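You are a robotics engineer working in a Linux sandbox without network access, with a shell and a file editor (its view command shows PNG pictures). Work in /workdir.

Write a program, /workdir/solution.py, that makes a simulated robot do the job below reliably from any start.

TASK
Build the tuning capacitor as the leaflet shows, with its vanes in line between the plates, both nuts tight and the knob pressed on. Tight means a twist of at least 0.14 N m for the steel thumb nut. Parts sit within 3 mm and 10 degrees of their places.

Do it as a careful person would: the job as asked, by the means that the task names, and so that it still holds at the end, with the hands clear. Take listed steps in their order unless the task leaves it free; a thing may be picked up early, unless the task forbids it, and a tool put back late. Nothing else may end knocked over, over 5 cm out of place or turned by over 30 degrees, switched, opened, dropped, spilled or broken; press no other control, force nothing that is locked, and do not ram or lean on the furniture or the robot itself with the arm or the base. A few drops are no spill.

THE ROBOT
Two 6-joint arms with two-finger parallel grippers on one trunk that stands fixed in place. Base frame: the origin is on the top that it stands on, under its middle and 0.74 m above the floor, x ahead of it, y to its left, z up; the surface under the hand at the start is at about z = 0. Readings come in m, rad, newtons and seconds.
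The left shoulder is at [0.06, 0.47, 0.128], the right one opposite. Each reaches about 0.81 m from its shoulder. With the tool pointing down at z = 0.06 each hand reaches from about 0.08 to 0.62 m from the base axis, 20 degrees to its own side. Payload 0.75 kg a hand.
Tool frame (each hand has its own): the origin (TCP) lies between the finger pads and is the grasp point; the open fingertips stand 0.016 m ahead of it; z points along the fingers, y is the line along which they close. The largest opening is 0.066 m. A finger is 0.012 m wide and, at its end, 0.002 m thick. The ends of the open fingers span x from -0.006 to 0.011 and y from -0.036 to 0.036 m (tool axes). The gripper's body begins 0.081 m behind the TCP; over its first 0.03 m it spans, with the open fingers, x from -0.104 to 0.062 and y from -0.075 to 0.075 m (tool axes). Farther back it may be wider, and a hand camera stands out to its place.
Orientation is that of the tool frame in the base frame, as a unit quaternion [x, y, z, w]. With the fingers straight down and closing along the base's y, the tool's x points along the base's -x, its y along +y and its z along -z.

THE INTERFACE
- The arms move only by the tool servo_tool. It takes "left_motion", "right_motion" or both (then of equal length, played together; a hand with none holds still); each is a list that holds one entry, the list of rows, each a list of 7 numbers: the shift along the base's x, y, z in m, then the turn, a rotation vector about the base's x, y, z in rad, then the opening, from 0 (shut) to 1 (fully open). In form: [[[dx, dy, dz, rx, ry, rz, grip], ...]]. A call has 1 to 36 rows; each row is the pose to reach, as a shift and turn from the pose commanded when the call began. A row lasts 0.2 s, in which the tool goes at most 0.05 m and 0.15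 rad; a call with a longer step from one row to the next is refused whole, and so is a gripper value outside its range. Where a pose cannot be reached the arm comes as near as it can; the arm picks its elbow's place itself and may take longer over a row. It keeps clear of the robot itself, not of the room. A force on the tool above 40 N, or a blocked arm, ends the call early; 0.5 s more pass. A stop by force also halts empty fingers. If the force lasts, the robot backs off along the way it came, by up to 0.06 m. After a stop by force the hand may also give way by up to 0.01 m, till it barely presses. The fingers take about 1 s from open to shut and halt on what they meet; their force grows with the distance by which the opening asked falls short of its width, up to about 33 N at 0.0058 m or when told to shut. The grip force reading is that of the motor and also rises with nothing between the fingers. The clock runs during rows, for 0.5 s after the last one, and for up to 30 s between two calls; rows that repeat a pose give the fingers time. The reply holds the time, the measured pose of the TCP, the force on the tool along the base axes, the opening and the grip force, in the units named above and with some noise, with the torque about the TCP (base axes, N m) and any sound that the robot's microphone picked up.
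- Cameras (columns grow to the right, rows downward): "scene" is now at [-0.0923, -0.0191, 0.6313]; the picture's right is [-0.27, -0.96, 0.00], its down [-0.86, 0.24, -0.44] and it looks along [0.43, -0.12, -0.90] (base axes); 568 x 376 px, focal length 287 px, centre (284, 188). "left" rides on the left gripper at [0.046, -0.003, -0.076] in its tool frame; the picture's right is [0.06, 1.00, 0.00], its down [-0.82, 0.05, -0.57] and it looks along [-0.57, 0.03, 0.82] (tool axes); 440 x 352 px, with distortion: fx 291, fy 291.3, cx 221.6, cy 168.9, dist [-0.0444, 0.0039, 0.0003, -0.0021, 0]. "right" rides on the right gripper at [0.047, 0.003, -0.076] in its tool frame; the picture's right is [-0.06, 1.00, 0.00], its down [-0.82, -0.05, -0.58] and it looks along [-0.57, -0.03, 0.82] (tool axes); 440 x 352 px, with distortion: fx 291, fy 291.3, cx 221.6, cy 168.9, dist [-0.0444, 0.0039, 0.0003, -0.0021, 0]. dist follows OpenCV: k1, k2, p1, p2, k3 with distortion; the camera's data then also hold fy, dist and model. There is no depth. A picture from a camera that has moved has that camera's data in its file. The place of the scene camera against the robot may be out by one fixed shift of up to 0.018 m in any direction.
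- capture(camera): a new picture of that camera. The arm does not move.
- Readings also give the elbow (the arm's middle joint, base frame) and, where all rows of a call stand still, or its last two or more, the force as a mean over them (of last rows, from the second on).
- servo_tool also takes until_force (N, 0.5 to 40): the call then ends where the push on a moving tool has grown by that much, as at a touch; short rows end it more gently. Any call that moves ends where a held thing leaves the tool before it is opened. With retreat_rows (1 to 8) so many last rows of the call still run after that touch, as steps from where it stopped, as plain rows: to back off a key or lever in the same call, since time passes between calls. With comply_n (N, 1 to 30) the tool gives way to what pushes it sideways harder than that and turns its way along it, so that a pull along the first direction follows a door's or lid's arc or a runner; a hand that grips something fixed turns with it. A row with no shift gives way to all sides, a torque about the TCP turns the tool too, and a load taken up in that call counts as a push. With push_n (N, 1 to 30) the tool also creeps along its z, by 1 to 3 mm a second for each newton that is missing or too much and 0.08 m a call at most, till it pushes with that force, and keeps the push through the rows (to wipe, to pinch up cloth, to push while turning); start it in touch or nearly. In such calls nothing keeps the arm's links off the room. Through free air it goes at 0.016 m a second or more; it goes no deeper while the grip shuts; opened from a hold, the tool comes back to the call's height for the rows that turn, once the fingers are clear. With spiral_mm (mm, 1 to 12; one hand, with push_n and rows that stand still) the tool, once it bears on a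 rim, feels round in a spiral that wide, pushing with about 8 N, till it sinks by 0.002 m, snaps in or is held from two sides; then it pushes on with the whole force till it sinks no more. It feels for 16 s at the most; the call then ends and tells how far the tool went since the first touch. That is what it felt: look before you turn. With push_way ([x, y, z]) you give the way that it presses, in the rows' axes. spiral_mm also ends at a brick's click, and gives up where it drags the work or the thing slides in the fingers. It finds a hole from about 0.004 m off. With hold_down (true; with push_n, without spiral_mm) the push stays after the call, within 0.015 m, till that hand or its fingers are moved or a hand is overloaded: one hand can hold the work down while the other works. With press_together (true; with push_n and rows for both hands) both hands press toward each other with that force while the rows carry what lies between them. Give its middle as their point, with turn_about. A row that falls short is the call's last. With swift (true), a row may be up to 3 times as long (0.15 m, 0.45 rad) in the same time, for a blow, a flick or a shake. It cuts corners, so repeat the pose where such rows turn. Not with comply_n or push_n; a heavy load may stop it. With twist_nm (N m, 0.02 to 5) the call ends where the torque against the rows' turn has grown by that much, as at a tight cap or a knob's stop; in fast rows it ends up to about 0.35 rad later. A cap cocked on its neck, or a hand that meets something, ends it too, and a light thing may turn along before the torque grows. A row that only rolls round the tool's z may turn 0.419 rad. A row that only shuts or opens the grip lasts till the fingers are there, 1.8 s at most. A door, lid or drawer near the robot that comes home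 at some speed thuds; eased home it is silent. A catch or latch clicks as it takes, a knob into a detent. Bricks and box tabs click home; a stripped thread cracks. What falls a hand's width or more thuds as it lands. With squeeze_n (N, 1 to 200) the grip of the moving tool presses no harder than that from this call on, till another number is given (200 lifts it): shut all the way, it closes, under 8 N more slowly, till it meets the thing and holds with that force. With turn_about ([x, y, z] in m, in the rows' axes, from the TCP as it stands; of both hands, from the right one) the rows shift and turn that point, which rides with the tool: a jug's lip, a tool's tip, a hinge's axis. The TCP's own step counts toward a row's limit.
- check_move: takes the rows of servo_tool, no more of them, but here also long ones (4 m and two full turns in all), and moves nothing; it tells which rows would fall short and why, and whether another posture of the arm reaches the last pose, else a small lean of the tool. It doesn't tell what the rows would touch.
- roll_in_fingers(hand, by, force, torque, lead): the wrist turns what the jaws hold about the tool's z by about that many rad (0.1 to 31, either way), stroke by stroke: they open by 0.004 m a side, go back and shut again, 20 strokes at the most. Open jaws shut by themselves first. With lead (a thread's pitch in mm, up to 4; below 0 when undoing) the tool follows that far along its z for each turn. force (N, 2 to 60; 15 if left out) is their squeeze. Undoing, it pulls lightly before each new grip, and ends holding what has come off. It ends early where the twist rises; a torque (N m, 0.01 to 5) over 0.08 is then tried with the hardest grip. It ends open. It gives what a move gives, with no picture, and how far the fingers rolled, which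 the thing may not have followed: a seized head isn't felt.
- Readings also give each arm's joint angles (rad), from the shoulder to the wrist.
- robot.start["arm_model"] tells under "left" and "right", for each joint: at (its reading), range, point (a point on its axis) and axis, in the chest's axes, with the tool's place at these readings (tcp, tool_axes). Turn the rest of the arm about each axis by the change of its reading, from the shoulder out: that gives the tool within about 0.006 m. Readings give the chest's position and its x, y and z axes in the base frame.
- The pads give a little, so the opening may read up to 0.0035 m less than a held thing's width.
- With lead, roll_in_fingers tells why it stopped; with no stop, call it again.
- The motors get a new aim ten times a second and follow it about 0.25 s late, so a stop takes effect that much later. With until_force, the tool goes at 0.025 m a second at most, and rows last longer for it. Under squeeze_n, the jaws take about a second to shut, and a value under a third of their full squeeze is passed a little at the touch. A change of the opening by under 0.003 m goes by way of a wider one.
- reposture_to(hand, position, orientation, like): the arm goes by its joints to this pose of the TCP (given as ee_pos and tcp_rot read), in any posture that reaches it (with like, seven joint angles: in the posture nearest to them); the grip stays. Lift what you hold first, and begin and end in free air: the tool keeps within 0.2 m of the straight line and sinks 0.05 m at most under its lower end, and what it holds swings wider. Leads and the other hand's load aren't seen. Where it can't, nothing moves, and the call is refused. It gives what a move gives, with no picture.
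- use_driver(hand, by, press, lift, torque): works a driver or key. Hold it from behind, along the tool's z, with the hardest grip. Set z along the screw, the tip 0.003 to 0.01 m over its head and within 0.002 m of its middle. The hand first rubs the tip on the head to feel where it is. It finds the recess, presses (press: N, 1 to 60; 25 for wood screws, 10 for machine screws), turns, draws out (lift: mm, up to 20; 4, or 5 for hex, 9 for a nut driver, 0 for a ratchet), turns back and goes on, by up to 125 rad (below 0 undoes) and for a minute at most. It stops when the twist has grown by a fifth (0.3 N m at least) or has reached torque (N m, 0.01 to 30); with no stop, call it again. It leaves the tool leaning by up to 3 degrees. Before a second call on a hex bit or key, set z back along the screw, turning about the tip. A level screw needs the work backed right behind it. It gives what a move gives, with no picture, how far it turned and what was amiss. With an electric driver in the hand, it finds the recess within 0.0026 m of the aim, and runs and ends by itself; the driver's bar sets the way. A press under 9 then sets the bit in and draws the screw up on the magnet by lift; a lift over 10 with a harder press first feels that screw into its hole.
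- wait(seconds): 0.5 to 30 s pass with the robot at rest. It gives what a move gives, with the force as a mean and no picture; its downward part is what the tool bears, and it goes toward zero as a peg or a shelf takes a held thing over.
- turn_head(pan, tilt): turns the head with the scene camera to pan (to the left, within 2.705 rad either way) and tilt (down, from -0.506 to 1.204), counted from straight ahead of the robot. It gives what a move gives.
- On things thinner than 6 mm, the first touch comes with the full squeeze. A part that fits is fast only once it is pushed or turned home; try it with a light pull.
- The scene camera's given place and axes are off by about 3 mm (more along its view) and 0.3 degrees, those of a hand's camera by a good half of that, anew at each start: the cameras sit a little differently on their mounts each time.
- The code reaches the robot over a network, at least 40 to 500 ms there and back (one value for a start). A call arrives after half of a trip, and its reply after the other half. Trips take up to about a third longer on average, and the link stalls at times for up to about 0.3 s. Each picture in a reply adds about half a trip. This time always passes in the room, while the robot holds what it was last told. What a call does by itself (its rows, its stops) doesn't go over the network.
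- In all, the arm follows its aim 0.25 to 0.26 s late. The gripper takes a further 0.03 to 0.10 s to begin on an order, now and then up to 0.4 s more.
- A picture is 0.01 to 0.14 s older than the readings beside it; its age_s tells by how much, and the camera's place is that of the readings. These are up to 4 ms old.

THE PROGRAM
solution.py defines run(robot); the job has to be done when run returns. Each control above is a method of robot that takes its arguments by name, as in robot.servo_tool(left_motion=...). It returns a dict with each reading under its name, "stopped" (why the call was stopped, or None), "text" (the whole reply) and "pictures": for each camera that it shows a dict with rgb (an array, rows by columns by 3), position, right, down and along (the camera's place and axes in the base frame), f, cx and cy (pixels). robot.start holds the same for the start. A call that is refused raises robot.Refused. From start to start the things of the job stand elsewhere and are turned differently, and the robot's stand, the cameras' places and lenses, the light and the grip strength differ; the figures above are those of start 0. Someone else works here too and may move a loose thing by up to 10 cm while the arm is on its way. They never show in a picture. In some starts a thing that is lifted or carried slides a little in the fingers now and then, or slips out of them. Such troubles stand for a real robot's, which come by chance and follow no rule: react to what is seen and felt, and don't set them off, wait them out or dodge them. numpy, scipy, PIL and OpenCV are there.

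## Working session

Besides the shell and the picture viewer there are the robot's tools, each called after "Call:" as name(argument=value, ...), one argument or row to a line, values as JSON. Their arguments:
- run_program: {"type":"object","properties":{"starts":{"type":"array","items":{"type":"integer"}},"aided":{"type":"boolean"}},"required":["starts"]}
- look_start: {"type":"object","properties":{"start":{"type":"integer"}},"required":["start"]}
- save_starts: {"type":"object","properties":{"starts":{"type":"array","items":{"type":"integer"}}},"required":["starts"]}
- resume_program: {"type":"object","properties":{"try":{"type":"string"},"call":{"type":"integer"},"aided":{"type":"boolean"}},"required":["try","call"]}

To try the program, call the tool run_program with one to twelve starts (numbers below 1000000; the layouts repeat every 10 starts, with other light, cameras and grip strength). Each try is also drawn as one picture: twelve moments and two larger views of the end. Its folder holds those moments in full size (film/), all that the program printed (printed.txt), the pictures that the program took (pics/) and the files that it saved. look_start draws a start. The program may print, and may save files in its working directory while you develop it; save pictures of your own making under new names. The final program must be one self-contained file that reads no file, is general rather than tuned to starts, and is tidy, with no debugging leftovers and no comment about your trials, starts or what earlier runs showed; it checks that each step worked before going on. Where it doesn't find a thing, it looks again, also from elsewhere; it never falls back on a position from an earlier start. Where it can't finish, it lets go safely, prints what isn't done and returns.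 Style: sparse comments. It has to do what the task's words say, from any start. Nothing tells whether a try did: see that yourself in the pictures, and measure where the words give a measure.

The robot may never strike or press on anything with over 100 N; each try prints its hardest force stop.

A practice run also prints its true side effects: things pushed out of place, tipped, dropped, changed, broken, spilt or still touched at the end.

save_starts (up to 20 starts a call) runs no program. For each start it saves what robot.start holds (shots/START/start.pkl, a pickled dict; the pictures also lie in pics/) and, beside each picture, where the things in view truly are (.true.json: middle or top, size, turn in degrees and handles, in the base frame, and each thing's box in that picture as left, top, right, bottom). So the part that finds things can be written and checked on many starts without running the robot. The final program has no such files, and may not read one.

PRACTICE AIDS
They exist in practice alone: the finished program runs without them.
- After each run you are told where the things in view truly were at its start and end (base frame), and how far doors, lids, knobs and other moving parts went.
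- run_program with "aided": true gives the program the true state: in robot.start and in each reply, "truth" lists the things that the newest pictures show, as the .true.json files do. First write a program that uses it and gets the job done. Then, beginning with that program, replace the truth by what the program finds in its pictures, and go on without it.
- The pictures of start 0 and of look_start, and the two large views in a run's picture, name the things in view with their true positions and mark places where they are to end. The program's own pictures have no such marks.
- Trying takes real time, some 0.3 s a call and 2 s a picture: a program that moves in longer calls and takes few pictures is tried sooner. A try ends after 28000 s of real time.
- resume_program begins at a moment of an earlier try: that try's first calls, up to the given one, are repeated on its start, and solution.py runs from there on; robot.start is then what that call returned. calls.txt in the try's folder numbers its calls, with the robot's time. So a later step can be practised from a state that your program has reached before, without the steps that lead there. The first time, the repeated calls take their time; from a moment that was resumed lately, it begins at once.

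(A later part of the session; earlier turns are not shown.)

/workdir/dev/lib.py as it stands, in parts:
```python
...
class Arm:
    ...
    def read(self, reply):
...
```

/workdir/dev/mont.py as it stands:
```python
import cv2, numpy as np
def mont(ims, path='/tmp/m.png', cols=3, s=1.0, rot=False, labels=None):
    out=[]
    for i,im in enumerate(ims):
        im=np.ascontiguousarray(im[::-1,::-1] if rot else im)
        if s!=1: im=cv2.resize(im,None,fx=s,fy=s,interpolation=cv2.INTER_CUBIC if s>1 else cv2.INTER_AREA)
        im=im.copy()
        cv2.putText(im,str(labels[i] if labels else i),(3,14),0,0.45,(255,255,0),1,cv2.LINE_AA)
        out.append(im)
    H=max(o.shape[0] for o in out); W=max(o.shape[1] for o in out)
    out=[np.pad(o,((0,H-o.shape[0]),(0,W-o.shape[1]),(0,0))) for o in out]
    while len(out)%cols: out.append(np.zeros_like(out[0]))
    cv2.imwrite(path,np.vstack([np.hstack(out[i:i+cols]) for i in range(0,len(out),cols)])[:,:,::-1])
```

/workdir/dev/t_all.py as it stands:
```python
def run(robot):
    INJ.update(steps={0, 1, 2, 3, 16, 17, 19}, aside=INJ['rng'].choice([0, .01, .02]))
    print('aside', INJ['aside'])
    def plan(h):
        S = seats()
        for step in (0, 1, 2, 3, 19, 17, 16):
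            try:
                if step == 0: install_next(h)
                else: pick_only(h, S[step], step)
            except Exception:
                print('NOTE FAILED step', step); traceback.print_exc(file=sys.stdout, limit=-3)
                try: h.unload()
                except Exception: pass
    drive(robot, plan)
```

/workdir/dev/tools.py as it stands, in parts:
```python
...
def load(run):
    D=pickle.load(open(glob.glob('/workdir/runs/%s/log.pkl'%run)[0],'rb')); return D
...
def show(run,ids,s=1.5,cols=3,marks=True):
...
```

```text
------------------------------------------------------------------------------------------------------------------------------------------------------------------------------------------------------------------------------------------------------------------------------------------------------------------------------------------------------------------------------------------------------------------------------------------------------------------------------------------------------------------------------------------------------------------------------------------------------------------------------------------------------------------------------------------------------------------------------------------------------------------------------------------------------------------------------------------------------------------------------------------------------------------------------------------------------------------------------------------------------------------------------------------------------------------------------------------------------------------------------------------------------------------------------------------------------------------------------------------------------------------------------------------------------------------------------------------------------------------------------------------------------------------------------------------------------------------------------------------------------------------------------------------------------------

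start 25: the program ran to its end; ended at 891 s after 480 calls; force stops 0; side effects: none; picture: runs/017_start25/film.png
truly, at the start (base frame, m): square shaft middle [0.329, -0.192, 0.068], turned -90.0 degrees; fixed plate middle [0.099, 0.144, 0.02], turned -90.0 degrees; fixed plate middle [0.179, 0.144, 0.02], turned -90.0 degrees; brass sleeve middle [0.388, -0.327, 0.007], turned 171.0 degrees; fixed plate middle [0.259, 0.144, 0.02], turned -90.0 degrees; brass sleeve middle [0.294, -0.218, 0.016], turned 42.0 degrees; fixed plate middle [0.339, 0.144, 0.02], turned -90.0 degrees; brass sleeve middle [0.302, -0.154, 0.016], turned -25.0 degrees; copper vane middle [0.109, -0.302, 0.017], turned -90.0 degrees; copper vane middle [0.197, -0.302, 0.017], turned -90.0 degrees; copper vane middle [0.285, -0.302, 0.017], turned -90.0 degrees; white end plate middle [0.322, -0.064, 0.022], turned -90.0 degrees; steel thumb nut middle [0.095, 0.006, 0.016], turned -90.0 degrees; steel thumb nut middle [0.095, -0.054, 0.016], turned -90.0 degrees; tuning knob middle [0.103, -0.127, 0.021], turned 84.0 degrees; orange t-shirt middle [0.278, 0.398, 0.051], its own corners (two of the hem, then the upper outer ends) [[0.279, 0.484, 0.001], [0.25, 0.446, 0.002], [0.187, 0.32, 0.001], [0.207, 0.464, 0.001]], the middle of its top edge [0.241, 0.344, 0.077], 11% lying open
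truly, at the end (base frame, m): square shaft middle [0.174, -0.064, 0.074], turned -90.0 degrees; fixed plate middle [0.071, 0.152, 0.016], turned -90.0 degrees; brass sleeve middle [-0.003, -0.091, 0.007], turned -124.0 degrees; brass sleeve middle [-0.002, -0.295, 0.007], turned 46.0 degrees; fixed plate middle [0.179, 0.144, 0.02], turned -90.0 degrees; brass sleeve middle [0.388, -0.327, 0.007], turned 171.0 degrees; brass sleeve middle [0.04, -0.237, 0.007], turned -136.0 degrees; fixed plate middle [0.259, 0.144, 0.02], turned -90.0 degrees; brass sleeve middle [0.041, -0.272, 0.007], turned -90.0 degrees; brass sleeve middle [0.294, -0.218, 0.016], turned 42.0 degrees; fixed plate middle [0.339, 0.144, 0.02], turned -90.0 degrees; brass sleeve middle [0.137, -0.182, 0.016], turned 128.0 degrees; copper vane middle [0.105, -0.305, 0.017], turned -89.0 degrees; copper vane middle [0.197, -0.302, 0.017], turned -90.0 degrees; copper vane middle [0.286, -0.302, 0.017], turned -90.0 degrees; white end plate middle [0.32, -0.068, 0.022], turned -87.0 degrees
,1.00) plate(251,146,24,1.00) plate(332,146,23,1.00) end plate(332,-63,19,1.00) vane(89,-302,9,1.00) vane(182,-299,9,1.00) vane(270,-298,9,1.00) knob(89,-122,9,0.99) sleeve(393,-324,0,0.90) sleeve(324,-139,9,0.90) sleeve(297,-214,9,0.90) sleeve(141,-179,9,0.90) sleeve(45,-269,0,0.90) sleeve(43,-236,0,0.90) sleeve(2,-292,0,0.90) sleeve(0,-89,0,0.90) nut(97,-51,8,1.00) nut(99,9,8,1.00) nut(440,-487,0,0.86) plate(337,-60,23,0.86) plate(132,215,19,0.53) lying nut(71,-13,8,0.89) lying nut(71,-91,9,0.83) lying nut(89,91,8,0.63) lying nut(58,77,0,0.54)
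[480 890s] truth shaft(174,-64,74|-90,0) plate(71,152,16|-90,24) sleeve(-3,-91,7|-124,0) sleeve(-2,-295,7|46,0) plate(179,144,20|-90,0) sleeve(388,-327,7|171,0) sleeve(40,-237,7|-136,0) plate(259,144,20|-90,0) sleeve(41,-272,7|-90,90) sleeve(294,-218,16|42,0) plate(339,144,20|-90,0) sleeve(137,-182,16|128,0) vane(105,-305,17|-89,0) vane(197,-302,17|-90,0) vane(286,-302,17|-90,0) plate(320,-68,22|-87,0)
real 2252.870163679123 cpu 395.601934896
------------------------------------------------------------------------------------------------------------------------------------------------------------------------------------------------------------------------------------------------------------------------------------------------------------------------------------------------------------------------------------------------------------------------------------------------------------------------------------------------------------------------------------------------------------------------------------------------------------------------------------------------------------------------------------------------------------------------------------------------------------------------------------------------------------------------------------------------------------------------------------------------------------------------------------------------------------------------------------------------------------------------------------------------------------------------------------------------------------------------------------------------------------------------------------------------------------------------------------------------------------------------------------------------------------------------------------------------------------------------------------------------------------------------------------------------------------------------------------------------------------------------------------------------------------

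start 26: the program ran to its end; ended at 963 s after 442 calls; force stops 0; side effects: none; picture: runs/017_start26/film.png
truly, at the start (base frame, m): square shaft middle [0.329, -0.192, 0.068], turned -90.0 degrees; fixed plate middle [0.099, 0.144, 0.02], turned -90.0 degrees; brass sleeve middle [0.362, -0.167, 0.016], turned -97.0 degrees; brass sleeve middle [0.155, -0.195, 0.016], turned 67.0 degrees; fixed plate middle [0.179, 0.144, 0.02], turned -90.0 degrees; brass sleeve middle [0.4, -0.239, 0.007], turned -94.0 degrees; brass sleeve middle [0.277, -0.216, 0.016], turned 79.0 degrees; fixed plate middle [0.259, 0.144, 0.02], turned -90.0 degrees; brass sleeve middle [0.376, -0.321, 0.016], turned 87.0 degrees; brass sleeve middle [0.339, -0.315, 0.016], turned -54.0 degrees; fixed plate middle [0.339, 0.144, 0.02], turned -90.0 degrees; brass sleeve middle [0.094, 0.044, 0.016], turned -151.0 degrees; brass sleeve middle [0.047, -0.142, 0.007], turned 101.0 degrees; copper vane middle [0.109, -0.302, 0.017], turned -90.0 degrees; copper vane middle [0.197, -0.302, 0.017], turned -90.0 degrees; copper vane middle [0.285, -0.302, 0.017], turned -90.0 degrees
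truly, at the end (base frame, m): square shaft middle [0.337, -0.19, 0.09], turned -92.0 degrees; fixed plate middle [0.015, 0.112, 0.001], turned -98.0 degrees; brass sleeve middle [0.362, -0.167, 0.016], turned -97.0 degrees; brass sleeve middle [0.155, -0.195, 0.016], turned 67.0 degrees; fixed plate middle [0.18, 0.144, 0.02], turned -90.0 degrees; brass sleeve middle [0.4, -0.239, 0.007], turned -94.0 degrees; brass sleeve middle [0.277, -0.216, 0.016], turned 79.0 degrees; fixed plate middle [0.26, 0.144, 0.02], turned -90.0 degrees; brass sleeve middle [0.376, -0.321, 0.016], turned 87.0 degrees; brass sleeve middle [0.339, -0.315, 0.016], turned -54.0 degrees; fixed plate middle [0.34, 0.144, 0.02], turned -90.0 degrees; brass sleeve middle [0.097, 0.058, 0.016], turned -140.0 degrees; brass sleeve middle [0.047, -0.142, 0.007], turned 101.0 degrees; copper vane middle [0.097, -0.283, 0.017], turned -97.0 degrees; copper vane middle [0.197, -0.302, 0.017], turned -90.0 degrees; copper vane middle [0.285, -0.302, 0.017], turned -90.0 degrees
0,-302,9,1.00) shaft(335,-101,9,0.90) shaft(108,112,9,0.90) shaft(107,178,9,0.90) sleeve(404,-239,0,0.90) sleeve(380,-323,9,0.90) sleeve(367,-169,9,0.90) sleeve(343,-316,9,0.90) sleeve(281,-217,9,0.90) sleeve(159,-195,9,0.90) sleeve(101,57,9,0.90) sleeve(51,-142,0,0.90) nut(100,-53,8,1.00) nut(83,-37,8,1.00) lying shaft(414,-119,0,0.53) lying shaft(74,-62,8,0.59) lying shaft(74,-50,8,0.59) lying shaft(60,-155,0,0.53) lying shaft(73,-83,9,0.58) lying nut(61,-77,0,0.78) lying nut(61,74,8,0.78) end plate(94,-113,22,0.53) end plate(50,94,9,0.56)
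[442 962s] truth shaft(337,-190,90|-92,0) plate(15,112,1|-98,180) sleeve(362,-167,16|-97,0) sleeve(155,-195,16|67,0) plate(180,144,20|-90,0) sleeve(400,-239,7|-94,90) sleeve(277,-216,16|79,0) plate(260,144,20|-90,0) sleeve(376,-321,16|87,0) sleeve(339,-315,16|-54,0) plate(340,144,20|-90,0) sleeve(97,58,16|-140,0) sleeve(47,-142,7|101,0) vane(97,-283,17|-97,0) vane(197,-302,17|-90,0) vane(285,-302,17|-90,0)
real 2394.933964729309 cpu 498.254932221
------------------------------------------------------------------------------------------------------------------------------------------------------------------------------------------------------------------------------------------------------------------------------------------------------------------------------------------------------------------------------------------------------------------------------------------------------------------------------------------------------------------------------------------------------------------------------------------------------------------------------------------------------------------------------------------------------------------------------------------------------------------------------------------------------------------------------------------------------------------------------------------------------------------------------------------------------------------------------------------------------------------------------------------------------------------------------------------------------------------------------------------------------------------------------------------------------------------------------------------------------------------------------------------------------------------------------------------------------------------------------------------------------------------------------------------------------------------------------------------------------------------------------------------------------------

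start 27: the program ran to its end; ended at 1081 s after 499 calls; force stops 0; side effects: none; picture: runs/017_start27/film.png
truly, at the start (base frame, m): square shaft middle [0.329, -0.192, 0.068], turned -90.0 degrees; fixed plate middle [0.099, 0.144, 0.02], turned -90.0 degrees; brass sleeve middle [0.314, 0.026, 0.016], turned 162.0 degrees; fixed plate middle [0.179, 0.144, 0.02], turned -90.0 degrees; brass sleeve middle [0.396, -0.036, 0.006], turned -79.0 degrees; brass sleeve middle [0.237, -0.196, 0.016], turned 99.0 degrees; fixed plate middle [0.259, 0.144, 0.02], turned -90.0 degrees; brass sleeve middle [0.274, -0.173, 0.016], turned -30.0 degrees; brass sleeve middle [0.231, -0.443, 0.007], turned 78.0 degrees; fixed plate middle [0.339, 0.144, 0.02], turned -90.0 degrees; brass sleeve middle [0.336, -0.281, 0.016], turned -21.0 degrees; copper vane middle [0.109, -0.302, 0.017], turned -90.0 degrees; copper vane middle [0.197, -0.302, 0.017], turned -90.0 degrees; copper vane middle [0.285, -0.302, 0.017], turned -90.0 degrees; white end plate middle [0.322, -0.064, 0.022], turned -90.0 degrees; steel thumb nut middle [0.105, 0.013, 0.016], turned 157.0 degrees
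truly, at the end (base frame, m): square shaft middle [0.276, -0.179, 0.016], turned -19.0 degrees; fixed plate middle [0.102, 0.148, 0.02], turned -99.0 degrees; brass sleeve middle [0.316, 0.026, 0.016], turned 160.0 degrees; brass sleeve middle [0.125, -0.233, 0.016], turned -96.0 degrees; fixed plate middle [0.179, 0.144, 0.02], turned -90.0 degrees; brass sleeve middle [0.237, -0.196, 0.016], turned 99.0 degrees; fixed plate middle [0.261, 0.145, 0.02], turned -90.0 degrees; brass sleeve middle [0.266, -0.17, 0.016], turned -39.0 degrees; brass sleeve middle [0.231, -0.443, 0.007], turned 78.0 degrees; fixed plate middle [0.339, 0.144, 0.02], turned -90.0 degrees; brass sleeve middle [0.336, -0.281, 0.016], turned -21.0 degrees; brass sleeve middle [0.042, -0.101, 0.007], turned -45.0 degrees; copper vane middle [0.106, -0.298, 0.017], turned -93.0 degrees; copper vane middle [0.197, -0.302, 0.017], turned -90.0 degrees; copper vane middle [0.286, -0.301, 0.017], turned -90.0 degrees; white end plate middle [0.322, -0.065, 0.022], turned -89.0 degrees
(87,-297,9,1.00) vane(179,-302,8,0.99) vane(268,-302,9,0.91) knob(97,-119,9,0.99) sleeve(400,-38,0,0.90) sleeve(339,-284,9,0.90) sleeve(319,24,9,0.90) sleeve(231,-446,0,0.90) sleeve(268,-171,9,0.90) sleeve(239,-196,9,0.90) sleeve(126,-235,9,0.90) sleeve(45,-100,0,0.90) nut(95,-53,8,1.00) nut(90,44,8,1.00) plate(339,-65,20,0.85) lying shaft(277,-182,0,0.61) lying shaft(430,-105,0,0.55) lying shaft(278,-175,8,0.53) lying shaft(70,-81,8,0.54) lying shaft(71,-65,8,0.54) lying shaft(70,-70,9,0.56) plate(160,214,8,0.50) lying nut(69,102,8,0.89)
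[499 1080s] truth shaft(276,-179,16|-19,93) plate(102,148,20|-99,0) sleeve(316,26,16|160,0) sleeve(125,-233,16|-96,0) plate(179,144,20|-90,0) sleeve(396,-36,7|-79,90) sleeve(237,-196,16|99,0) plate(261,145,20|-90,0) sleeve(266,-170,16|-39,0) sleeve(231,-443,7|78,0) plate(339,144,20|-90,0) sleeve(336,-281,16|-21,0) sleeve(42,-101,7|-45,0) vane(106,-298,17|-93,0) vane(197,-302,17|-90,0) vane(286,-301,17|-90,0)
real 2574.0152595043182 cpu 546.237396754
------------------------------------------------------------------------------------------------------------------------------------------------------------------------------------------------------------------------------------------------------------------------------------------------------------------------------------------------------------------------------------------------------------------------------------------------------------------------------------------------------------------------------------------------------------------------------------------------------------------------------------------------------------------------------------------------------------------------------------------------------------------------------------------------------------------------------------------------------------------------------------------------------------------------------------------------------------------------------------------------------------------------------------------------------------------------------------------------------------------------------------------------------------------------------------------------------------------------------------------------------------------------------------------------------------------------------------------------------------------------------------------------------------------------------------------------------------------------------------------------------------------------------------------------------------

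start 28: the program ran to its end; ended at 915 s after 445 calls; force stops 0; side effects: none; picture: runs/017_start28/film.png
truly, at the start (base frame, m): square shaft middle [0.329, -0.192, 0.068], turned -90.0 degrees; fixed plate middle [0.099, 0.144, 0.02], turned -90.0 degrees; brass sleeve middle [0.126, 0.055, 0.016], turned 69.0 degrees; brass sleeve middle [0.177, 0.046, 0.016], turned -122.0 degrees; fixed plate middle [0.179, 0.144, 0.02], turned -90.0 degrees; brass sleeve middle [-0.007, -0.076, 0.007], turned 8.0 degrees; fixed plate middle [0.259, 0.144, 0.02], turned -90.0 degrees; brass sleeve middle [0.307, 0.05, 0.016], turned -170.0 degrees; brass sleeve middle [0.319, -0.226, 0.016], turned -85.0 degrees; fixed plate middle [0.339, 0.144, 0.02], turned -90.0 degrees; brass sleeve middle [-0.008, -0.286, 0.007], turned -94.0 degrees; brass sleeve middle [0.133, -0.172, 0.016], turned 40.0 degrees; copper vane middle [0.11, -0.28, 0.017], turned -3.0 degrees; copper vane middle [0.197, -0.302, 0.017], turned -90.0 degrees; copper vane middle [0.285, -0.302, 0.017], turned -90.0 degrees; white end plate middle [0.322, -0.064, 0.022], turned -90.0 degrees
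truly, at the end (base frame, m): square shaft middle [0.281, -0.221, 0.016], turned -153.0 degrees; fixed plate middle [0.098, 0.147, 0.02], turned -89.0 degrees; brass sleeve middle [0.112, 0.02, 0.015], turned 138.0 degrees; brass sleeve middle [0.177, 0.046, 0.016], turned -122.0 degrees; fixed plate middle [0.179, 0.144, 0.02], turned -90.0 degrees; brass sleeve middle [0.275, 0.048, 0.016], turned -3.0 degrees; fixed plate middle [0.259, 0.144, 0.02], turned -90.0 degrees; brass sleeve middle [0.306, 0.049, 0.016], turned -169.0 degrees; brass sleeve middle [0.319, -0.226, 0.016], turned -85.0 degrees; fixed plate middle [0.339, 0.144, 0.02], turned -90.0 degrees; brass sleeve middle [-0.008, -0.286, 0.007], turned -94.0 degrees; brass sleeve middle [0.133, -0.172, 0.016], turned 40.0 degrees; copper vane middle [0.109, -0.295, 0.017], turned -2.0 degrees; copper vane middle [0.197, -0.302, 0.017], turned -90.0 degrees; copper vane middle [0.285, -0.302, 0.017], turned -90.0 degrees; white end plate middle [0.322, -0.063, 0.022], turned -90.0 degrees
late(251,145,23,1.00) plate(171,144,24,1.00) plate(332,146,19,1.00) end plate(331,-60,19,1.00) vane(109,-310,8,1.00) vane(178,-298,8,1.00) vane(265,-298,9,1.00) knob(98,-119,9,1.00) sleeve(319,-222,9,0.90) sleeve(307,50,9,0.90) sleeve(275,50,9,0.90) sleeve(177,48,9,0.90) sleeve(133,-169,9,0.90) sleeve(113,20,9,0.90) sleeve(-7,-284,0,0.90) sleeve(-6,-74,0,0.90) nut(95,-52,8,1.00) nut(98,5,8,1.00) lying shaft(284,-227,9,0.57) lying shaft(254,-165,8,0.51) lying nut(65,-90,8,0.94) lying nut(66,-13,8,0.89) lying nut(70,93,8,0.88) nut(74,-50,8,0.50)
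[445 915s] truth shaft(281,-221,16|-153,93) plate(98,147,20|-89,0) sleeve(112,20,15|138,90) sleeve(177,46,16|-122,0) plate(179,144,20|-90,0) sleeve(275,48,16|-3,0) plate(259,144,20|-90,0) sleeve(306,49,16|-169,0) sleeve(319,-226,16|-85,0) plate(339,144,20|-90,0) sleeve(-8,-286,7|-94,0) sleeve(133,-172,16|40,0) vane(109,-295,17|-2,0) vane(197,-302,17|-90,0) vane(285,-302,17|-90,0) plate(322,-63,22|-90,0)
real 2282.0519366264343 cpu 419.553425138
------------------------------------------------------------------------------------------------------------------------------------------------------------------------------------------------------------------------------------------------------------------------------------------------------------------------------------------------------------------------------------------------------------------------------------------------------------------------------------------------------------------------------------------------------------------------------------------------------------------------------------------------------------------------------------------------------------------------------------------------------------------------------------------------------------------------------------------------------------------------------------------------------------------------------------------------------------------------------------------------------------------------------------------------------------------------------------------------------------------------------------------------------------------------------------------------------------------------------------------------------------------------------------------------------------------------------------------------------------------------------------------------------------------------------------------------------------------------------------------------------------------------------------------------------------

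start 29: the program ran to its end; ended at 922 s after 441 calls; force stops 0; side effects: none; picture: runs/017_start29/film.png
truly, at the start (base frame, m): square shaft middle [0.329, -0.192, 0.068], turned -90.0 degrees; fixed plate middle [0.099, 0.144, 0.02], turned -90.0 degrees; brass sleeve middle [0.232, -0.201, 0.016], turned 24.0 degrees; brass sleeve middle [0.041, -0.137, 0.007], turned -159.0 degrees; fixed plate middle [0.179, 0.144, 0.02], turned -90.0 degrees; brass sleeve middle [0.371, -0.263, 0.016], turned 44.0 degrees; brass sleeve middle [0.303, -0.234, 0.016], turned -127.0 degrees; fixed plate middle [0.259, 0.144, 0.02], turned -90.0 degrees; brass sleeve middle [0.04, -0.242, 0.007], turned -166.0 degrees; fixed plate middle [0.339, 0.144, 0.02], turned -90.0 degrees; brass sleeve middle [0.044, -0.18, 0.007], turned 82.0 degrees; brass sleeve middle [0.367, -0.313, 0.016], turned -113.0 degrees; copper vane middle [0.109, -0.302, 0.017], turned -90.0 degrees; copper vane middle [0.197, -0.302, 0.017], turned -90.0 degrees; copper vane middle [0.285, -0.302, 0.017], turned -90.0 degrees; white end plate middle [0.322, -0.064, 0.022], turned -90.0 degrees
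truly, at the end (base frame, m): square shaft middle [0.25, -0.17, 0.016], turned 99.0 degrees; fixed plate middle [0.109, 0.16, 0.02], turned -84.0 degrees; brass sleeve middle [0.296, -0.227, 0.015], turned 36.0 degrees; brass sleeve middle [0.041, -0.137, 0.007], turned -159.0 degrees; fixed plate middle [0.18, 0.144, 0.02], turned -90.0 degrees; brass sleeve middle [0.371, -0.263, 0.016], turned 45.0 degrees; brass sleeve middle [0.312, -0.238, 0.016], turned -121.0 degrees; fixed plate middle [0.26, 0.144, 0.02], turned -90.0 degrees; brass sleeve middle [0.04, -0.242, 0.007], turned -166.0 degrees; brass sleeve middle [-0.028, -0.111, 0.007], turned -7.0 degrees; fixed plate middle [0.34, 0.144, 0.02], turned -90.0 degrees; brass sleeve middle [0.044, -0.18, 0.007], turned 82.0 degrees; brass sleeve middle [0.367, -0.313, 0.016], turned -113.0 degrees; copper vane middle [0.158, -0.303, 0.029], turned -117.0 degrees; copper vane middle [0.197, -0.302, 0.017], turned -90.0 degrees; copper vane middle [0.285, -0.302, 0.017], turned -90.0 degrees
.0
PLAN DONE
[441 921s] scene v109 
[441 921s] survey v109 plate(97,160,19,1.00) plate(165,143,25,1.00) plate(245,143,23,1.00) plate(327,144,19,1.00) end plate(332,-57,19,1.00) vane(142,-295,12,1.00) vane(260,-300,9,0.93) knob(92,-122,8,1.00) sleeve(361,-311,9,0.90) sleeve(366,-262,9,0.90) sleeve(298,-231,9,0.90) sleeve(35,-241,0,0.90) sleeve(38,-178,0,0.90) sleeve(36,-135,0,0.90) sleeve(-33,-110,0,0.90) nut(89,-52,8,1.00) nut(91,12,8,1.00) vane(173,-300,9,1.00) lying shaft(236,-170,1,0.84) lying shaft(64,-42,9,0.56) plate(174,214,18,0.51)
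[441 921s] truth shaft(250,-170,16|99,93) plate(109,160,20|-84,0) sleeve(296,-227,15|36,90) sleeve(41,-137,7|-159,0) plate(180,144,20|-90,0) sleeve(312,-238,16|-121,0) plate(260,144,20|-90,0) sleeve(40,-242,7|-166,0) sleeve(-28,-111,7|-7,0) plate(340,144,20|-90,0) sleeve(44,-180,7|82,0) sleeve(367,-313,16|-113,0) vane(158,-303,29|-117,27) vane(197,-302,17|-90,0) vane(285,-302,17|-90,0) plate(329,-59,22|-88,0)
real 2296.50900554657 cpu 419.978356647
------------------------------------------------------------------------------------------------------------------------------------------------------------------------------------------------------------------------------------------------------------------------------------------------------------------------------------------------------------------------------------------------------------------------------------------------------------------------------------------------------------------------------------------------------------------------------------------------------------------------------------------------------------------------------------------------------------------------------------------------------------------------------------------------------------------------------------------------------------------------------------------------------------------------------------------------------------------------------------------------------------------------------------------------------------------------------------------------------------------------------------------------------------------------------------------------------------------------------------------------------------------------------------------------------------------------------------------------------------------------------------------------------------------------------------------------------------------------------------------------------------------------------------------------------------
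```

```bash
cd /workdir; grep -c PICKED runs/017_*/printed.txt; grep -h "FAILED" runs/017_*/printed.txt | sort | uniq -c; python3 dev/events.py 017 20 21 22 | cut -c1-150
```

```text
runs/017_start20/printed.txt:6
runs/017_start21/printed.txt:6
runs/017_start22/printed.txt:6
runs/017_start23/printed.txt:6
runs/017_start24/printed.txt:6
runs/017_start25/printed.txt:6
runs/017_start26/printed.txt:4
runs/017_start27/printed.txt:6
runs/017_start28/printed.txt:6
runs/017_start29/printed.txt:6
      8 NOTE FAILED step 0
      1 NOTE FAILED step 16
      1 NOTE FAILED step 19
== 20
            aside 0.01
  0 shaft   [53 136s] NOTE INJECT drop shaft [ 329.29 -196.16 151.79]
  0 shaft   [54 139s] !! servo_tool None ['heard: thud']
  0 shaft   [55 141s] jaws 0.0 force 25.6
  0 shaft   the shaft slipped out of the fingers
  0 shaft   [60 149s] NOTE seek shaft [ 329.61 -194.96]
  0 shaft   [65 193s] NOTE seek shaft [195.31 -67.84]
  1 plate   [97 281s] NOTE INJECT drop plate [ 97.99 134.5 155.35]
  1 plate   [98 282s] !! servo_tool None ['heard: thud']
  1 plate   [99 284s] jaws 0.0 force 22.8
  1 plate   the plate slipped out of the fingers
  1 plate   [104 294s] NOTE seek plate [106. 167.82]
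  1 plate   PICKED plate
  2 vane    [154 411s] NOTE INJECT drop vane [ 94.2 -284.88 150.71]
  2 vane    [155 413s] !! servo_tool None ['heard: thud']
  2 vane    [156 415s] jaws 0.0 force 24.9
  2 vane    the vane slipped out of the fingers
  2 vane    [161 424s] NOTE seek vane [ 94.95 -283.3 ]
  2 vane    PICKED vane
  3 sleeve  [212 543s] NOTE INJECT drop sleeve [241.43 49.03 149.29]
  3 sleeve  [213 545s] !! servo_tool None ['heard: thud']
  3 sleeve  [214 547s] jaws 0.2 force 25.6
  3 sleeve  the sleeve slipped out of the fingers
  3 sleeve  [219 556s] NOTE seek sleeve [241.99 48.62]
  3 sleeve  PICKED sleeve
  19 knob   [270 676s] NOTE INJECT drop knob [ 116.4 -115.8 150.65]
  19 knob   [271 677s] !! servo_tool None ['heard: thud']
  19 knob   [272 679s] jaws 0.1 force 20.7
  19 knob   the knob slipped out of the fingers
  19 knob   [277 690s] NOTE seek knob [ 116.44 -115.74]
  19 knob   PICKED knob
  17 nut    [326 791s] NOTE INJECT drop nut [ 99.76 12.03 149.32]
  17 nut    [327 793s] !! servo_tool None ['heard: thud']
  17 nut    [328 795s] jaws 0.1 force 23.8
  17 nut    the nut slipped out of the fingers
  17 nut    [333 805s] NOTE seek nut [99.84 12.02]
  17 nut    PICKED nut
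  16 end plate [385 931s] NOTE INJECT drop end plate [325.95 -86.92 149.92]
  16 end plate [386 932s] !! servo_tool None ['heard: thud']
  16 end plate [387 934s] jaws 0.3 force 25.3
  16 end plate the end plate slipped out of the fingers
  16 end plate [392 944s] NOTE seek end plate [317.51 -82.88]
  16 end plate PICKED end plate
== 21
            aside 0.0
  0 shaft   [49 109s] NOTE INJECT drop shaft [ 331.95 -195.35 152.09]
  0 shaft   [50 110s] !! servo_tool None ['heard: thud']
  0 shaft   [51 112s] jaws 0.2 force 24.2
  0 shaft   the shaft slipped out of the fingers
  0 shaft   [56 119s] NOTE seek shaft [ 330.98 -194.7 ]
  0 shaft   [61 160s] NOTE seek shaft [197.66 -65.21]
  1 plate   [89 227s] NOTE INJECT drop plate [102.02 143.61 157.86]
  1 plate   [90 228s] !! servo_tool None ['heard: thud']
  1 plate   [91 230s] jaws 0.0 force 24.4
  1 plate   the plate slipped out of the fingers
  1 plate   [96 237s] NOTE seek plate [109.72 178.78]
  1 plate   [109 290s] approach v34 left [182.88 215.22 19.53] None
  2 vane    [157 384s] NOTE INJECT drop vane [ 95.82 -294.32 153.14]
  2 vane    [158 385s] !! servo_tool None ['heard: thud']
  2 vane    [159 386s] jaws 0.0 force 23.5
  2 vane    the vane slipped out of the fingers
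  2 vane    [164 393s] NOTE seek vane [ 97.83 -290.83]
  2 vane    PICKED vane
  3 sleeve  [212 488s] NOTE INJECT drop sleeve [ 364.17 -164.88 149.24]
  3 sleeve  [213 489s] !! servo_tool None ['heard: thud']
  3 sleeve  [214 491s] jaws 0.1 force 23.5
  3 sleeve  the sleeve slipped out of the fingers
  3 sleeve  [219 500s] NOTE seek sleeve [ 362.68 -163.73]
  3 sleeve  PICKED sleeve
  19 knob   [269 592s] NOTE INJECT drop knob [ 100.92 -119.45 150.66]
  19 knob   [270 593s] !! servo_tool None ['heard: thud']
  19 knob   [271 594s] jaws 0.1 force 24.2
  19 knob   the knob slipped out of the fingers
  19 knob   [276 603s] NOTE seek knob [ 100.82 -119.33]
  19 knob   PICKED knob
  17 nut    [322 693s] !! servo_tool stopped in row 8 (right hand): the held thing left the tool; the commanded pose is now the measured one []
  17 nut    the nut slipped out of the fingers
  17 nut    [326 701s] NOTE seek nut [103.29 7.62]
  17 nut    [349 766s] NOTE INJECT drop nut [101.77 -53.76 151.03]
  17 nut    [350 768s] !! servo_tool None ['heard: thud']
  17 nut    [351 769s] jaws 0.0 force 23.9
  16 end plate [406 876s] NOTE INJECT drop end plate [338.52 -66.64 149. ]
  16 end plate [407 877s] !! servo_tool None ['heard: thud']
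  16 end plate [408 878s] jaws 0.3 force 21.6
  16 end plate the end plate slipped out of the fingers
  16 end plate [413 886s] NOTE seek end plate [328.75 -64.83]
  16 end plate PICKED end plate
== 22
            aside 0.01
  0 shaft   [52 118s] NOTE INJECT drop shaft [ 332.29 -198.51 152.01]
  0 shaft   [53 119s] !! servo_tool None ['heard: thud']
  0 shaft   [54 120s] jaws 0.0 force 25.8
  0 shaft   the shaft slipped out of the fingers
  0 shaft   [59 128s] NOTE seek shaft [ 332.09 -197.04]
  0 shaft   [72 179s] approach v23 right [ 244.33 -201.71 8.39] None
  1 plate   [129 374s] NOTE INJECT drop plate [100.17 148.7 158.97]
  1 plate   [131 376s] jaws 0.0 force 25.6
  1 plate   the plate slipped out of the fingers
  1 plate   [136 384s] NOTE seek plate [108.5 185.01]
  1 plate   PICKED plate
  2 vane    [185 480s] NOTE INJECT drop vane [ 90.64 -293.31 151.95]
  2 vane    [186 481s] !! servo_tool None ['heard: thud']
  2 vane    [187 483s] jaws 0.3 force 24.8
  2 vane    the vane slipped out of the fingers
  2 vane    [192 490s] NOTE seek vane [ 92.08 -291.85]
  2 vane    PICKED vane
  3 sleeve  [244 585s] NOTE INJECT drop sleeve [280.71 15.01 150.34]
  3 sleeve  [245 586s] !! servo_tool None ['heard: thud']
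  3 sleeve  [246 587s] jaws 0.0 force 22.4
  3 sleeve  the sleeve slipped out of the fingers
  3 sleeve  [251 595s] NOTE seek sleeve [280.88 11.94]
  3 sleeve  PICKED sleeve
  19 knob   [301 695s] NOTE INJECT drop knob [ 114.55 -124.1 151.79]
  19 knob   [302 696s] !! servo_tool None ['heard: thud']
  19 knob   [303 698s] jaws 0.0 force 20.8
  19 knob   the knob slipped out of the fingers
  19 knob   [308 705s] NOTE seek knob [ 115.35 -123.2 ]
  19 knob   PICKED knob
  17 nut    [356 801s] NOTE INJECT drop nut [107.37 14.28 149.97]
  17 nut    [357 803s] !! servo_tool None ['heard: thud']
  17 nut    [358 804s] jaws 0.0 force 23.6
  17 nut    the nut slipped out of the fingers
  17 nut    [363 814s] NOTE seek nut [107.66 14.71]
  17 nut    PICKED nut
  16 end plate [413 914s] NOTE INJECT drop end plate [328.91 -68.5 145.7 ]
  16 end plate [414 915s] !! servo_tool None ['heard: thud']
  16 end plate [415 917s] jaws 0.0 force 23.3
  16 end plate the end plate slipped out of the fingers
  16 end plate [420 925s] NOTE seek end plate [317.78 -68.03]
  16 end plate PICKED end plate
```

```bash
cd /workdir; for s in 20 21 22 24 26 27 28 29 23 25; do echo "=== $s"; awk '/INJECT drop shaft/{p=1} /STEP 1 /{p=0} p' runs/017_start$s/printed.txt | grep -E "sighted|confirm|approach|grasp|seek|Stuck|Trouble|held|INSPECT|truth" | sed -e 's/truth \(shaft[^ ]*\).*/truth \1/' | cut -c1-190 | head -22; done
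```

```text
=== 20
[60 149s] truth shaft(395,-235,13|128,100)
[60 149s] NOTE seek shaft [ 329.61 -194.96]
[63 184s]   sighted v20 lying shaft(410,-241,0,0.75)
[65 193s] truth shaft(395,-235,13|128,100)
[65 193s] NOTE seek shaft [195.31 -67.84]
[68 228s]   sighted v22
[68 228s] NOTE seek shaft [141.48  -2.6 ]
[71 233s]   sighted v23 lying shaft(74,-66,8,0.59)
[71 233s] NOTE seek shaft [ 141.48 -134.6 ]
[74 241s]   sighted v24 lying shaft(73,-71,8,0.62)
    yield self.seek(kind, place)
    if n > 4: raise Stuck('dev: too many seeks')
<run_path>.Stuck: dev: too many seeks
=== 21
[56 119s] truth shaft(405,-153,7|23,93)
[56 119s] NOTE seek shaft [ 330.98 -194.7 ]
[59 152s]   sighted v20
[61 160s] truth shaft(405,-153,7|23,93)
[61 160s] NOTE seek shaft [197.66 -65.21]
[64 192s]   sighted v22
[64 192s] NOTE seek shaft [143.4    0.13]
[67 196s]   sighted v23 lying shaft(76,-63,8,0.56)
[67 196s] NOTE seek shaft [ 143.4  -131.87]
[70 201s]   sighted v24 lying shaft(65,-97,9,0.61) lying shaft(71,-144,0,0.53) lying shaft(65,-130,9,0.52) lying shaft(61,-156,0,0.50)
    yield self.seek(kind, place)
    if n > 4: raise Stuck('dev: too many seeks')
<run_path>.Stuck: dev: too many seeks
=== 22
[59 128s] truth shaft(264,-192,24|-91,101)
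[59 128s] NOTE seek shaft [ 332.09 -197.04]
[62 161s]   sighted v20 lying shaft(244,-201,8,0.63) lying shaft(259,-198,6,0.56)
[66 172s]   sighted v21
[69 175s]   sighted v22
[72 179s]   sighted v23
[72 179s]   approach v23 right [ 244.33 -201.71    8.39] None
[74 186s] truth shaft(264,-192,24|-91,101)
[78 214s]   sighted v25
[81 217s]   sighted v26 lying shaft(247,-196,8,0.59)
[84 221s]   confirm v27 0.21 z 11.1 None NOTE unconfirmed
[84 221s]   sighted v27 lying shaft(261,-199,8,0.51)
[84 221s]   approach v27 right [ 259.81 -198.61    6.97] None
[86 224s] truth shaft(264,-192,24|-91,101)
[87 224s] truth shaft(264,-192,24|-91,101)
[87 224s] NOTE seek shaft [ 277.45 -197.49]
[90 287s]   sighted v30
[90 287s] NOTE seek shaft [ 260.6 -135. ]
[93 294s]   sighted v31 lying shaft(295,-192,8,0.51)
[97 300s]   sighted v32
[100 304s]   sighted v33
[103 308s]   sighted v34
=== 24
[56 118s] truth shaft(310,-171,31|49,109)
[56 118s] NOTE seek shaft [ 324.3  -190.64]
[59 152s]   sighted v20
[61 158s] truth shaft(310,-171,31|49,109)
[61 158s] NOTE seek shaft [185.45 -62.98]
[64 192s]   sighted v22 lying shaft(283,-157,0,0.59)
[64 192s] NOTE seek shaft [136.74   2.56]
[68 202s]   sighted v23 lying shaft(62,-57,8,0.51)
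[68 202s] NOTE seek shaft [ 136.74 -129.44]
[72 213s]   sighted v24 lying shaft(62,-50,0,0.60) lying shaft(64,-41,9,0.57) lying shaft(54,-132,8,0.53)
    yield self.seek(kind, place)
    if n > 4: raise Stuck('dev: too many seeks')
<run_path>.Stuck: dev: too many seeks
=== 26
[59 120s] truth shaft(337,-190,90|-92,0)
[59 120s] NOTE seek shaft [ 341.9  -193.26]
[62 153s]   sighted v20 lying shaft(414,-119,0,0.53)
[64 159s] truth shaft(337,-190,90|-92,0)
[64 159s] NOTE seek shaft [196.33 -64.89]
[67 186s]   sighted v22
[67 186s] NOTE seek shaft [142.25  -0.05]
[70 191s]   sighted v23 lying shaft(74,-81,7,0.65) lying shaft(74,-62,8,0.59) lying shaft(74,-50,8,0.59)
[70 191s] NOTE seek shaft [ 142.25 -132.05]
[73 196s]   sighted v24 lying shaft(73,-71,3,0.70) lying shaft(60,-155,0,0.53)
[77 201s]   sighted v25 lying shaft(70,-101,0,0.56) lying shaft(72,-83,9,0.53)
[80 205s]   confirm v26 0.67 z 10.5 lying shaft(73,-83,9,0.58) tilt 0.0 
[80 205s]   approach v26 right [ 73.36 -71.86   3.1 ] ('lying shaft', np.float32(0.58), array([ 73.11, -83.76,   9.2 ]), -90)
    yield self.seek(kind, place)
    if n > 4: raise Stuck('dev: too many seeks')
<run_path>.Stuck: dev: too many seeks
=== 27
[57 118s] truth shaft(276,-179,16|-19,93)
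[57 118s] NOTE seek shaft [ 329.75 -188.87]
[60 152s]   sighted v20 lying shaft(277,-182,0,0.61) lying shaft(430,-105,0,0.55)
[62 159s] truth shaft(276,-179,16|-19,93)
[62 159s] NOTE seek shaft [193.34 -64.16]
[65 193s]   sighted v22 lying shaft(278,-175,8,0.53)
[65 193s] NOTE seek shaft [139.61   0.63]
[69 203s]   sighted v23 lying shaft(70,-81,8,0.54) lying shaft(71,-65,8,0.54)
[69 203s] NOTE seek shaft [ 139.61 -131.37]
[73 213s]   sighted v24 lying shaft(71,-71,3,0.70)
[77 218s]   sighted v25 lying shaft(71,-68,9,0.56)
[80 221s]   confirm v26 0.62 z 6.1 lying shaft(70,-70,9,0.56) tilt 0.0 
[80 221s]   approach v26 right [ 71.71 -71.6    3.7 ] ('lying shaft', np.float32(0.56), array([ 70.35, -70.07,   9.1 ]), -91)
    yield self.seek(kind, place)
    if n > 4: raise Stuck('dev: too many seeks')
<run_path>.Stuck: dev: too many seeks
=== 28
[57 118s] truth shaft(281,-221,16|-153,93)
[57 118s] NOTE seek shaft [ 330.44 -186.89]
[60 151s]   sighted v20 lying shaft(286,-224,4,0.60) lying shaft(269,-188,9,0.57)
[64 161s]   sighted v21 lying shaft(286,-225,7,0.58)
[67 164s]   confirm v22 0.71 z -8.4 lying shaft(283,-220,-8,0.71) tilt 0.1 
[67 164s]   approach v22 right [ 286.18 -224.01    4.36] ('lying shaft', np.float32(0.71), array([ 283.37, -220.13,   -8.41]), -63)
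[71 167s]   sighted v23 lying shaft(286,-226,8,0.56)
[74 170s]   confirm v24 0.68 z -3.7 lying shaft(285,-223,-3,0.68) tilt 0.0 
[74 170s]   approach v24 right [ 269.49 -188.6     9.07] ('lying shaft', np.float32(0.68), array([ 285.38, -223.72,   -3.68]), -62)
[76 175s] truth shaft(281,-221,16|-153,93)
[76 175s] NOTE seek shaft [ 261.05 -171.19]
[79 208s]   sighted v26
[79 208s] NOTE seek shaft [ 257.64 -128.1 ]
[82 212s]   sighted v27 lying shaft(286,-225,8,0.52)
[82 212s] NOTE seek shaft [ 257.64 -260.1 ]
[85 216s]   sighted v28 lying shaft(284,-227,9,0.57) lying shaft(254,-165,8,0.51)
    yield self.seek(kind, place)
    if n > 4: raise Stuck('dev: too many seeks')
<run_path>.Stuck: dev: too many seeks
=== 29
[58 121s] truth shaft(250,-170,16|99,93)
[58 121s] NOTE seek shaft [ 313.64 -182.36]
[61 155s]   sighted v20
[63 162s] truth shaft(250,-170,16|99,93)
[63 162s] NOTE seek shaft [186.2  -62.81]
[66 193s]   sighted v22 lying shaft(236,-171,8,0.63) lying shaft(255,-168,8,0.54)
[70 203s]   sighted v23 lying shaft(237,-170,8,0.69)
[73 206s]   confirm v24 0.84 z 1.7 lying shaft(236,-170,1,0.84) tilt 0.4 
[73 206s]   approach v24 right [ 255.84 -168.34    8.72] ('lying shaft', np.float32(0.84), array([ 236.13, -170.89,    1.69]), -171)
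[73 206s] NOTE seek shaft [132.23   2.13]
[77 218s]   sighted v25
[77 218s] NOTE seek shaft [ 132.23 -129.87]
[81 228s]   sighted v26 lying shaft(64,-42,9,0.56)
    yield self.seek(kind, place)
    if n > 4: raise Stuck('dev: too many seeks')
<run_path>.Stuck: dev: too many seeks
=== 23
[57 117s] truth shaft(329,-192,68|-116,0)
[57 117s] NOTE seek shaft [ 331.62 -191.66]
[60 151s]   sighted v20 shaft(331,-194,9,0.86) lying shaft(442,-155,0,0.64) lying shaft(439,-180,0,0.61)
[64 161s]   sighted v21 shaft(331,-194,8,0.91)
[67 164s]   confirm v22 0.88 z 7.5 shaft(331,-194,8,0.91) tilt 0.4 
[67 164s]   approach v22 right [ 331.24 -194.74    9.03] ('shaft', np.float32(0.91), array([ 331.55, -194.71,    8.26]), 64)
[68 164s]   grasp right shaft(331,-194,8,0.91) yaw 154 lean 0
[78 175s]   held v25 0.84 w7.3 at [ 1.32  1.08 75.46] by [ -0.35   1.08  -0.02 -17.43   3.04  13.81] in foot [ 136.6  -128.48   -0.49]
[83 187s]   held v26 0.89 w7.2 at [ 1.66  0.18 73.99] by [  0.34  -0.9   -1.47  14.05 -16.02  -0.54] in foot [-16.01  -1.26 144.44]
[85 190s]   held v27 0.87 w7.2 at [ 1.62  0.13 74.  ] by [-0.04 -0.05  0.01  0.94 -0.22 -0.88] in foot [-15.9    1.93  38.87]
[90 196s]   held v28 0.86 w7.2 at [ 1.6   0.05 74.  ] by [-0.01 -0.09  0.01  1.42 -0.18 -0.74] in foot [-16.68  -0.18  21.48]
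[92 198s]   held v29 0.87 w7.2 at [ 1.64 -0.86 74.15] by [ 0.04 -0.91  0.15 14.05  2.94 -1.73] in foot [-16.59  -0.21  13.02]
[94 200s]   held v30 0.86 w7.2 at [ 1.54 -0.63 74.18] by [-0.1   0.23  0.03 -3.77 -1.37  1.09] in foot [-16.65  -0.2   12.63]
[96 202s]   held v31 0.85 w7.2 at [ 1.49 -0.59 74.21] by [-0.05  0.03  0.03 -0.5  -0.44 -0.  ] in foot [-16.63   0.01  10.24]
[101 208s]   INSPECT v32 0.85 n108 [-0.06  0.1   0.22 15.14 -1.73  2.33]
=== 25
[66 126s] truth shaft(251,-205,16|-68,93)
[66 126s] NOTE seek shaft [ 315.18 -176.56]
[69 159s]   sighted v20 lying shaft(246,-205,8,0.58)
[73 169s]   sighted v21 lying shaft(247,-205,8,0.61)
[76 171s]   confirm v22 0.67 z 0.9 lying shaft(250,-205,0,0.67) tilt 0.0 
[76 171s]   approach v22 right [ 246.78 -205.49    8.42] ('lying shaft', np.float32(0.67), array([ 250.1 , -205.04,    0.86]), -159)
[78 175s] truth shaft(251,-205,16|-68,93)
[78 175s] NOTE seek shaft [ 264.76 -198.35]
[81 205s]   sighted v24 lying shaft(247,-205,8,0.70) lying shaft(265,-198,8,0.56) lying shaft(279,-192,6,0.56)
[85 214s]   sighted v25 lying shaft(246,-205,8,0.57)
[88 217s]   confirm v26 0.54 z -5.9 lying shaft(246,-205,8,0.54) tilt 0.0 
[88 217s]   approach v26 right [ 265.89 -198.28    8.91] ('lying shaft', np.float32(0.54), array([ 246.97, -205.43,    8.43]), -159)
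[89 217s]   grasp right lying shaft(246,-205,8,0.54) yaw 21 lean 45
[100 236s]   held v29 0.77 w7.5 at [ 5.82 -0.06 20.31] by [ -0.71  -0.06   1.51  -6.69 115.99  -7.37] in foot [  51.31 -147.13   -0.07]
[104 244s]   held v30 0.82 w7.5 at [-45.27   0.14  55.69] by [ -1.71   0.2   -9.53  -0.19 -82.21  -1.33] in foot [-28.    46.26 149.41]
[106 248s]   held v31 0.76 w7.5 at [-45.32   0.21  55.65] by [-0.05  0.07 -0.04  0.11 -0.9  -1.2 ] in foot [-14.02  -1.39  39.73]
[111 253s]   held v32 0.67 w7.5 at [-45.33   0.08  55.65] by [-0.01 -0.14  0.    0.38 -3.03  2.06] in foot [-17.28  -0.29  20.06]
[113 255s]   held v33 0.77 w7.5 at [-47.24  -0.65  55.16] by [ -1.91  -0.73  -0.5    5.62 -23.65   7.95] in foot [-15.62  -0.27  13.15]
[115 257s]   held v34 0.80 w7.5 at [-47.41  -0.5   55.  ] by [-0.17  0.16 -0.15 -0.48 -0.54 -2.67] in foot [-16.29  -0.19  14.14]
[117 259s]   held v35 0.89 w7.5 at [-48.88  -1.25  54.81] by [ -1.47  -0.75  -0.2    6.47 -17.12   8.42] in foot [-16.02  -0.55  11.6 ]
[119 260s]   held v36 0.83 w7.5 at [-49.94  -0.34  55.2 ] by [-1.05  0.91  0.39 -7.75 -7.02 -9.72] in foot [-16.76   0.04  11.46]
[121 262s]   held v37 0.86 w7.5 at [-54.69  -0.56  55.39] by [ -4.76  -0.21   0.19  -0.85 -31.7    3.74] in foot [-15.03  -0.22   6.61]
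```

```bash
cd /workdir; cat dev/show.py dev/tools.py
```

```text
exec(open('/workdir/dev/tools.py').read())
a=sys.argv; show(a[1],[int(x) for x in a[2].split(',')],float(a[3]) if len(a)>3 else 1.2,int(a[4]) if len(a)>4 else 3, len(a)<6)
import sys,pickle,glob,os; sys.path.insert(0,'/workdir/dev')
exec(''.join(open(f).read() for f in sorted(glob.glob('/workdir/src/*.py'))))
from mont import mont
np.set_printoptions(precision=2,suppress=True,linewidth=190)
def draw(v,model,T,s=2,im=None,col=(255,0,255)):
    if im is None:
        im=(255*(v.rgb/255.)**0.75).astype(np.uint8)
        im=cv2.resize(im,None,fx=s,fy=s,interpolation=cv2.INTER_CUBIC)
    E=shown_edges(model,T); uv,n,ok=across(v,T,E)
    for p in uv[ok]: cv2.circle(im,tuple(int(x) for x in np.rint((p+0.5)*s-0.5)),1 if s>2 else 0,col,-1)
    return im
def view_of(d):
    T=d['T']
    v=View(dict(rgb=cv2.imdecode(d['png'],1),f=d['f'][0],fy=d['f'][1],cx=d['c'][0]+.5,cy=d['c'][1]+.5,dist=d['dist'],right=T[:3,0],down=T[:3,1],along=T[:3,2],position=T[:3,3]))
    v.__dict__.update({k:d[k] for k in d if k not in('png','f','c','dist','T')})
    if 'hand' in d and d['hand'] is not None:
        for hull in Fingers(d['width']).hulls(): v.hide(act(d['hand'],hull),3)
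    return v
def load(run):
    D=pickle.load(open(glob.glob('/workdir/runs/%s/log.pkl'%run)[0],'rb')); return D
def rect(v,T,a,b,s=5,grid=10):
    xs,ys=np.meshgrid(np.arange(-a,a,1/s),np.arange(b,-b,-1/s))
    uv=v.project(act(T,np.stack([xs,ys,0*xs],-1)*MM))
    im=(255*(v.sample(uv).clip(0,255)/255.)**.7).astype(np.uint8)
    for k in range(-int(a//grid),int(a//grid)+1):
        for j in range(-int(b//grid),int(b//grid)+1):
            cv2.circle(im,(int((k*grid+a)*s),int((b-j*grid)*s)),2 if k==0 or j==0 else 1,(0,255,0),-1)
    return im
def bundle(make,p0,views,Tws,sig=None,its=(5,3,2,1.5,1.5,1.5),loc=None,show=True):
    """views: list of lists (one per world pose)."""
    names=list(p0); p=np.array([p0[k] for k in names],float); p00=p.copy()
    sig=np.array([(sig or {}).get(k,1.0) for k in names])
    loc=np.sqrt(np.diag(spread(.25,.25,.15,.15) if loc is None else loc))
    flat=[(g,v) for g,vs in enumerate(views) for v in vs]
    Tws=list(Tws); dl=np.zeros((len(flat),6)); n=len(p); G=len(Tws); N=n+6*G+6*len(flat)
    for reach in its:
        M=make(**dict(zip(names,p))); Ms=[make(**dict(zip(names,p+1e-3*e))) for e in np.eye(n)]
        H=np.zeros((N,N)); b=np.zeros(N); res=[]
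        for k,(g,v) in enumerate(flat):
            T=inv(v.T)@Tws[g]@exp6(dl[k]); eye=inv(T)[:3,3]
            A=M.edges(eye); on=A[:,6]>0; uv,nr,ok=across(v,T,A); on&=ok
            if on.sum()<5: continue
            f,w=find_edges(v,uv[on],nr[on],reach); r=((f-uv[on])*nr[on]).sum(1)
            J=np.zeros((on.sum(),N))
            for i,m in enumerate(Ms):
                B=m.edges(eye)
                if len(B)==len(A): J[:,i]=((v.px(act(T,B[on,:3]))-uv[on])*nr[on]).sum(1)/1e-3
            for i,d in enumerate(np.eye(6)*1e-5):
                J[:,n+6*g+i]=J[:,n+6*G+6*k+i]=((v.px(act(T@exp6(d),A[on,:3]))-uv[on])*nr[on]).sum(1)/1e-5
            u=w/(1+(r/max(.35,reach/4))**2)/.4
            H+=(J.T*u)@J; b+=J.T@(u*r); res.append((w*(abs(r)<.8)).mean())
        W=np.r_[sig**-2,np.tile(np.r_[[.02]*3,.003,.003,.1]**-2,G),np.tile(loc**-2,len(flat))]
        b-=W*np.r_[p-p00,np.zeros(6*G),dl.ravel()]; H+=np.diag(W)
        x=np.linalg.solve(H,b); p+=x[:n]; dl+=x[n+6*G:].reshape(-1,6)
        Tws=[T@exp6(x[n+6*g:n+6*g+6]) for g,T in enumerate(Tws)]
    sd=np.sqrt(np.diag(np.linalg.inv(H)))[:n]
    if show:
        print(' '.join('%s=%.2f(%.2f)'%t for t in zip(names,p,sd))); print('scores',np.array(res)); print('poses',[log6(T)*1e3 for T in Tws]); print('local rms',dl.std(0)*1e3)
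    M=make(**dict(zip(names,p)))
    return M,[(v,inv(v.T)@Tws[g]@exp6(dl[k])) for k,(g,v) in enumerate(flat)]
def crop(v,M,T,s=4,half=60):
    im=draw(v,M,T,s); c=v.px(act(T,M.corners())).mean(0)
    im=np.pad(im,((half*s,half*s),(half*s,half*s),(0,0))); x,y=(c.clip(0,[v.w,v.h])*s).astype(int)
    return im[y:y+2*half*s,x:x+2*half*s]
def show(run,ids,s=1.5,cols=3,marks=True):
    D=load(run) if isinstance(run,str) else run; ims=[]
    for i in ids:
        d=D['views'][i]; im=(255*(cv2.imdecode(d['png'],1)/255.)**.8).astype(np.uint8)
        im=cv2.resize(im,None,fx=s,fy=s,interpolation=cv2.INTER_CUBIC)
        for F in d['fits'] if marks else ():
            for p in F['uv']: cv2.circle(im,tuple(int(x) for x in np.rint((p+.5)*s-.5)),0 if s<2.5 else 1,(255,0,255) if F['label']=='held' else (0,255,0),-1)
        cv2.putText(im,'v%d %s'%(i,d['tag']),(5,16),0,.55,(255,255,0),1); ims.append(im)
    h=max(i.shape[0] for i in ims); w=max(i.shape[1] for i in ims)
    ims=[np.pad(i,((0,h-i.shape[0]),(0,w-i.shape[1]),(0,0))) for i in ims]; ims+=[ims[0]*0]*(-len(ims)%cols)
    cv2.imwrite('/tmp/m.png',np.vstack([np.hstack(ims[k:k+cols]) for k in range(0,len(ims),cols)])[...,::-1])
```

```bash
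cd /workdir; cat > /tmp/a.py <<'EOF'
exec(open('/workdir/dev/tools.py').read())
vs=[]
for s in (20,21,22,24,26,27,28,29):
    D=load('017_start%d'%s); vs.append(D['views'][20])
show(dict(views=vs),range(8),1.0,4)
EOF
python3 /tmp/a.py; cp /tmp/m.png /tmp/m1.png
cat > /tmp/a.py <<'EOF'
exec(open('/workdir/dev/tools.py').read())
vs=[]
for s in (20,22,24,28):
    D=load('017_start%d'%s); vs.append(D['views'][19])
show(dict(views=vs),range(4),1.4,2)
EOF
python3 /tmp/a.py
```

```text
(no output)
```

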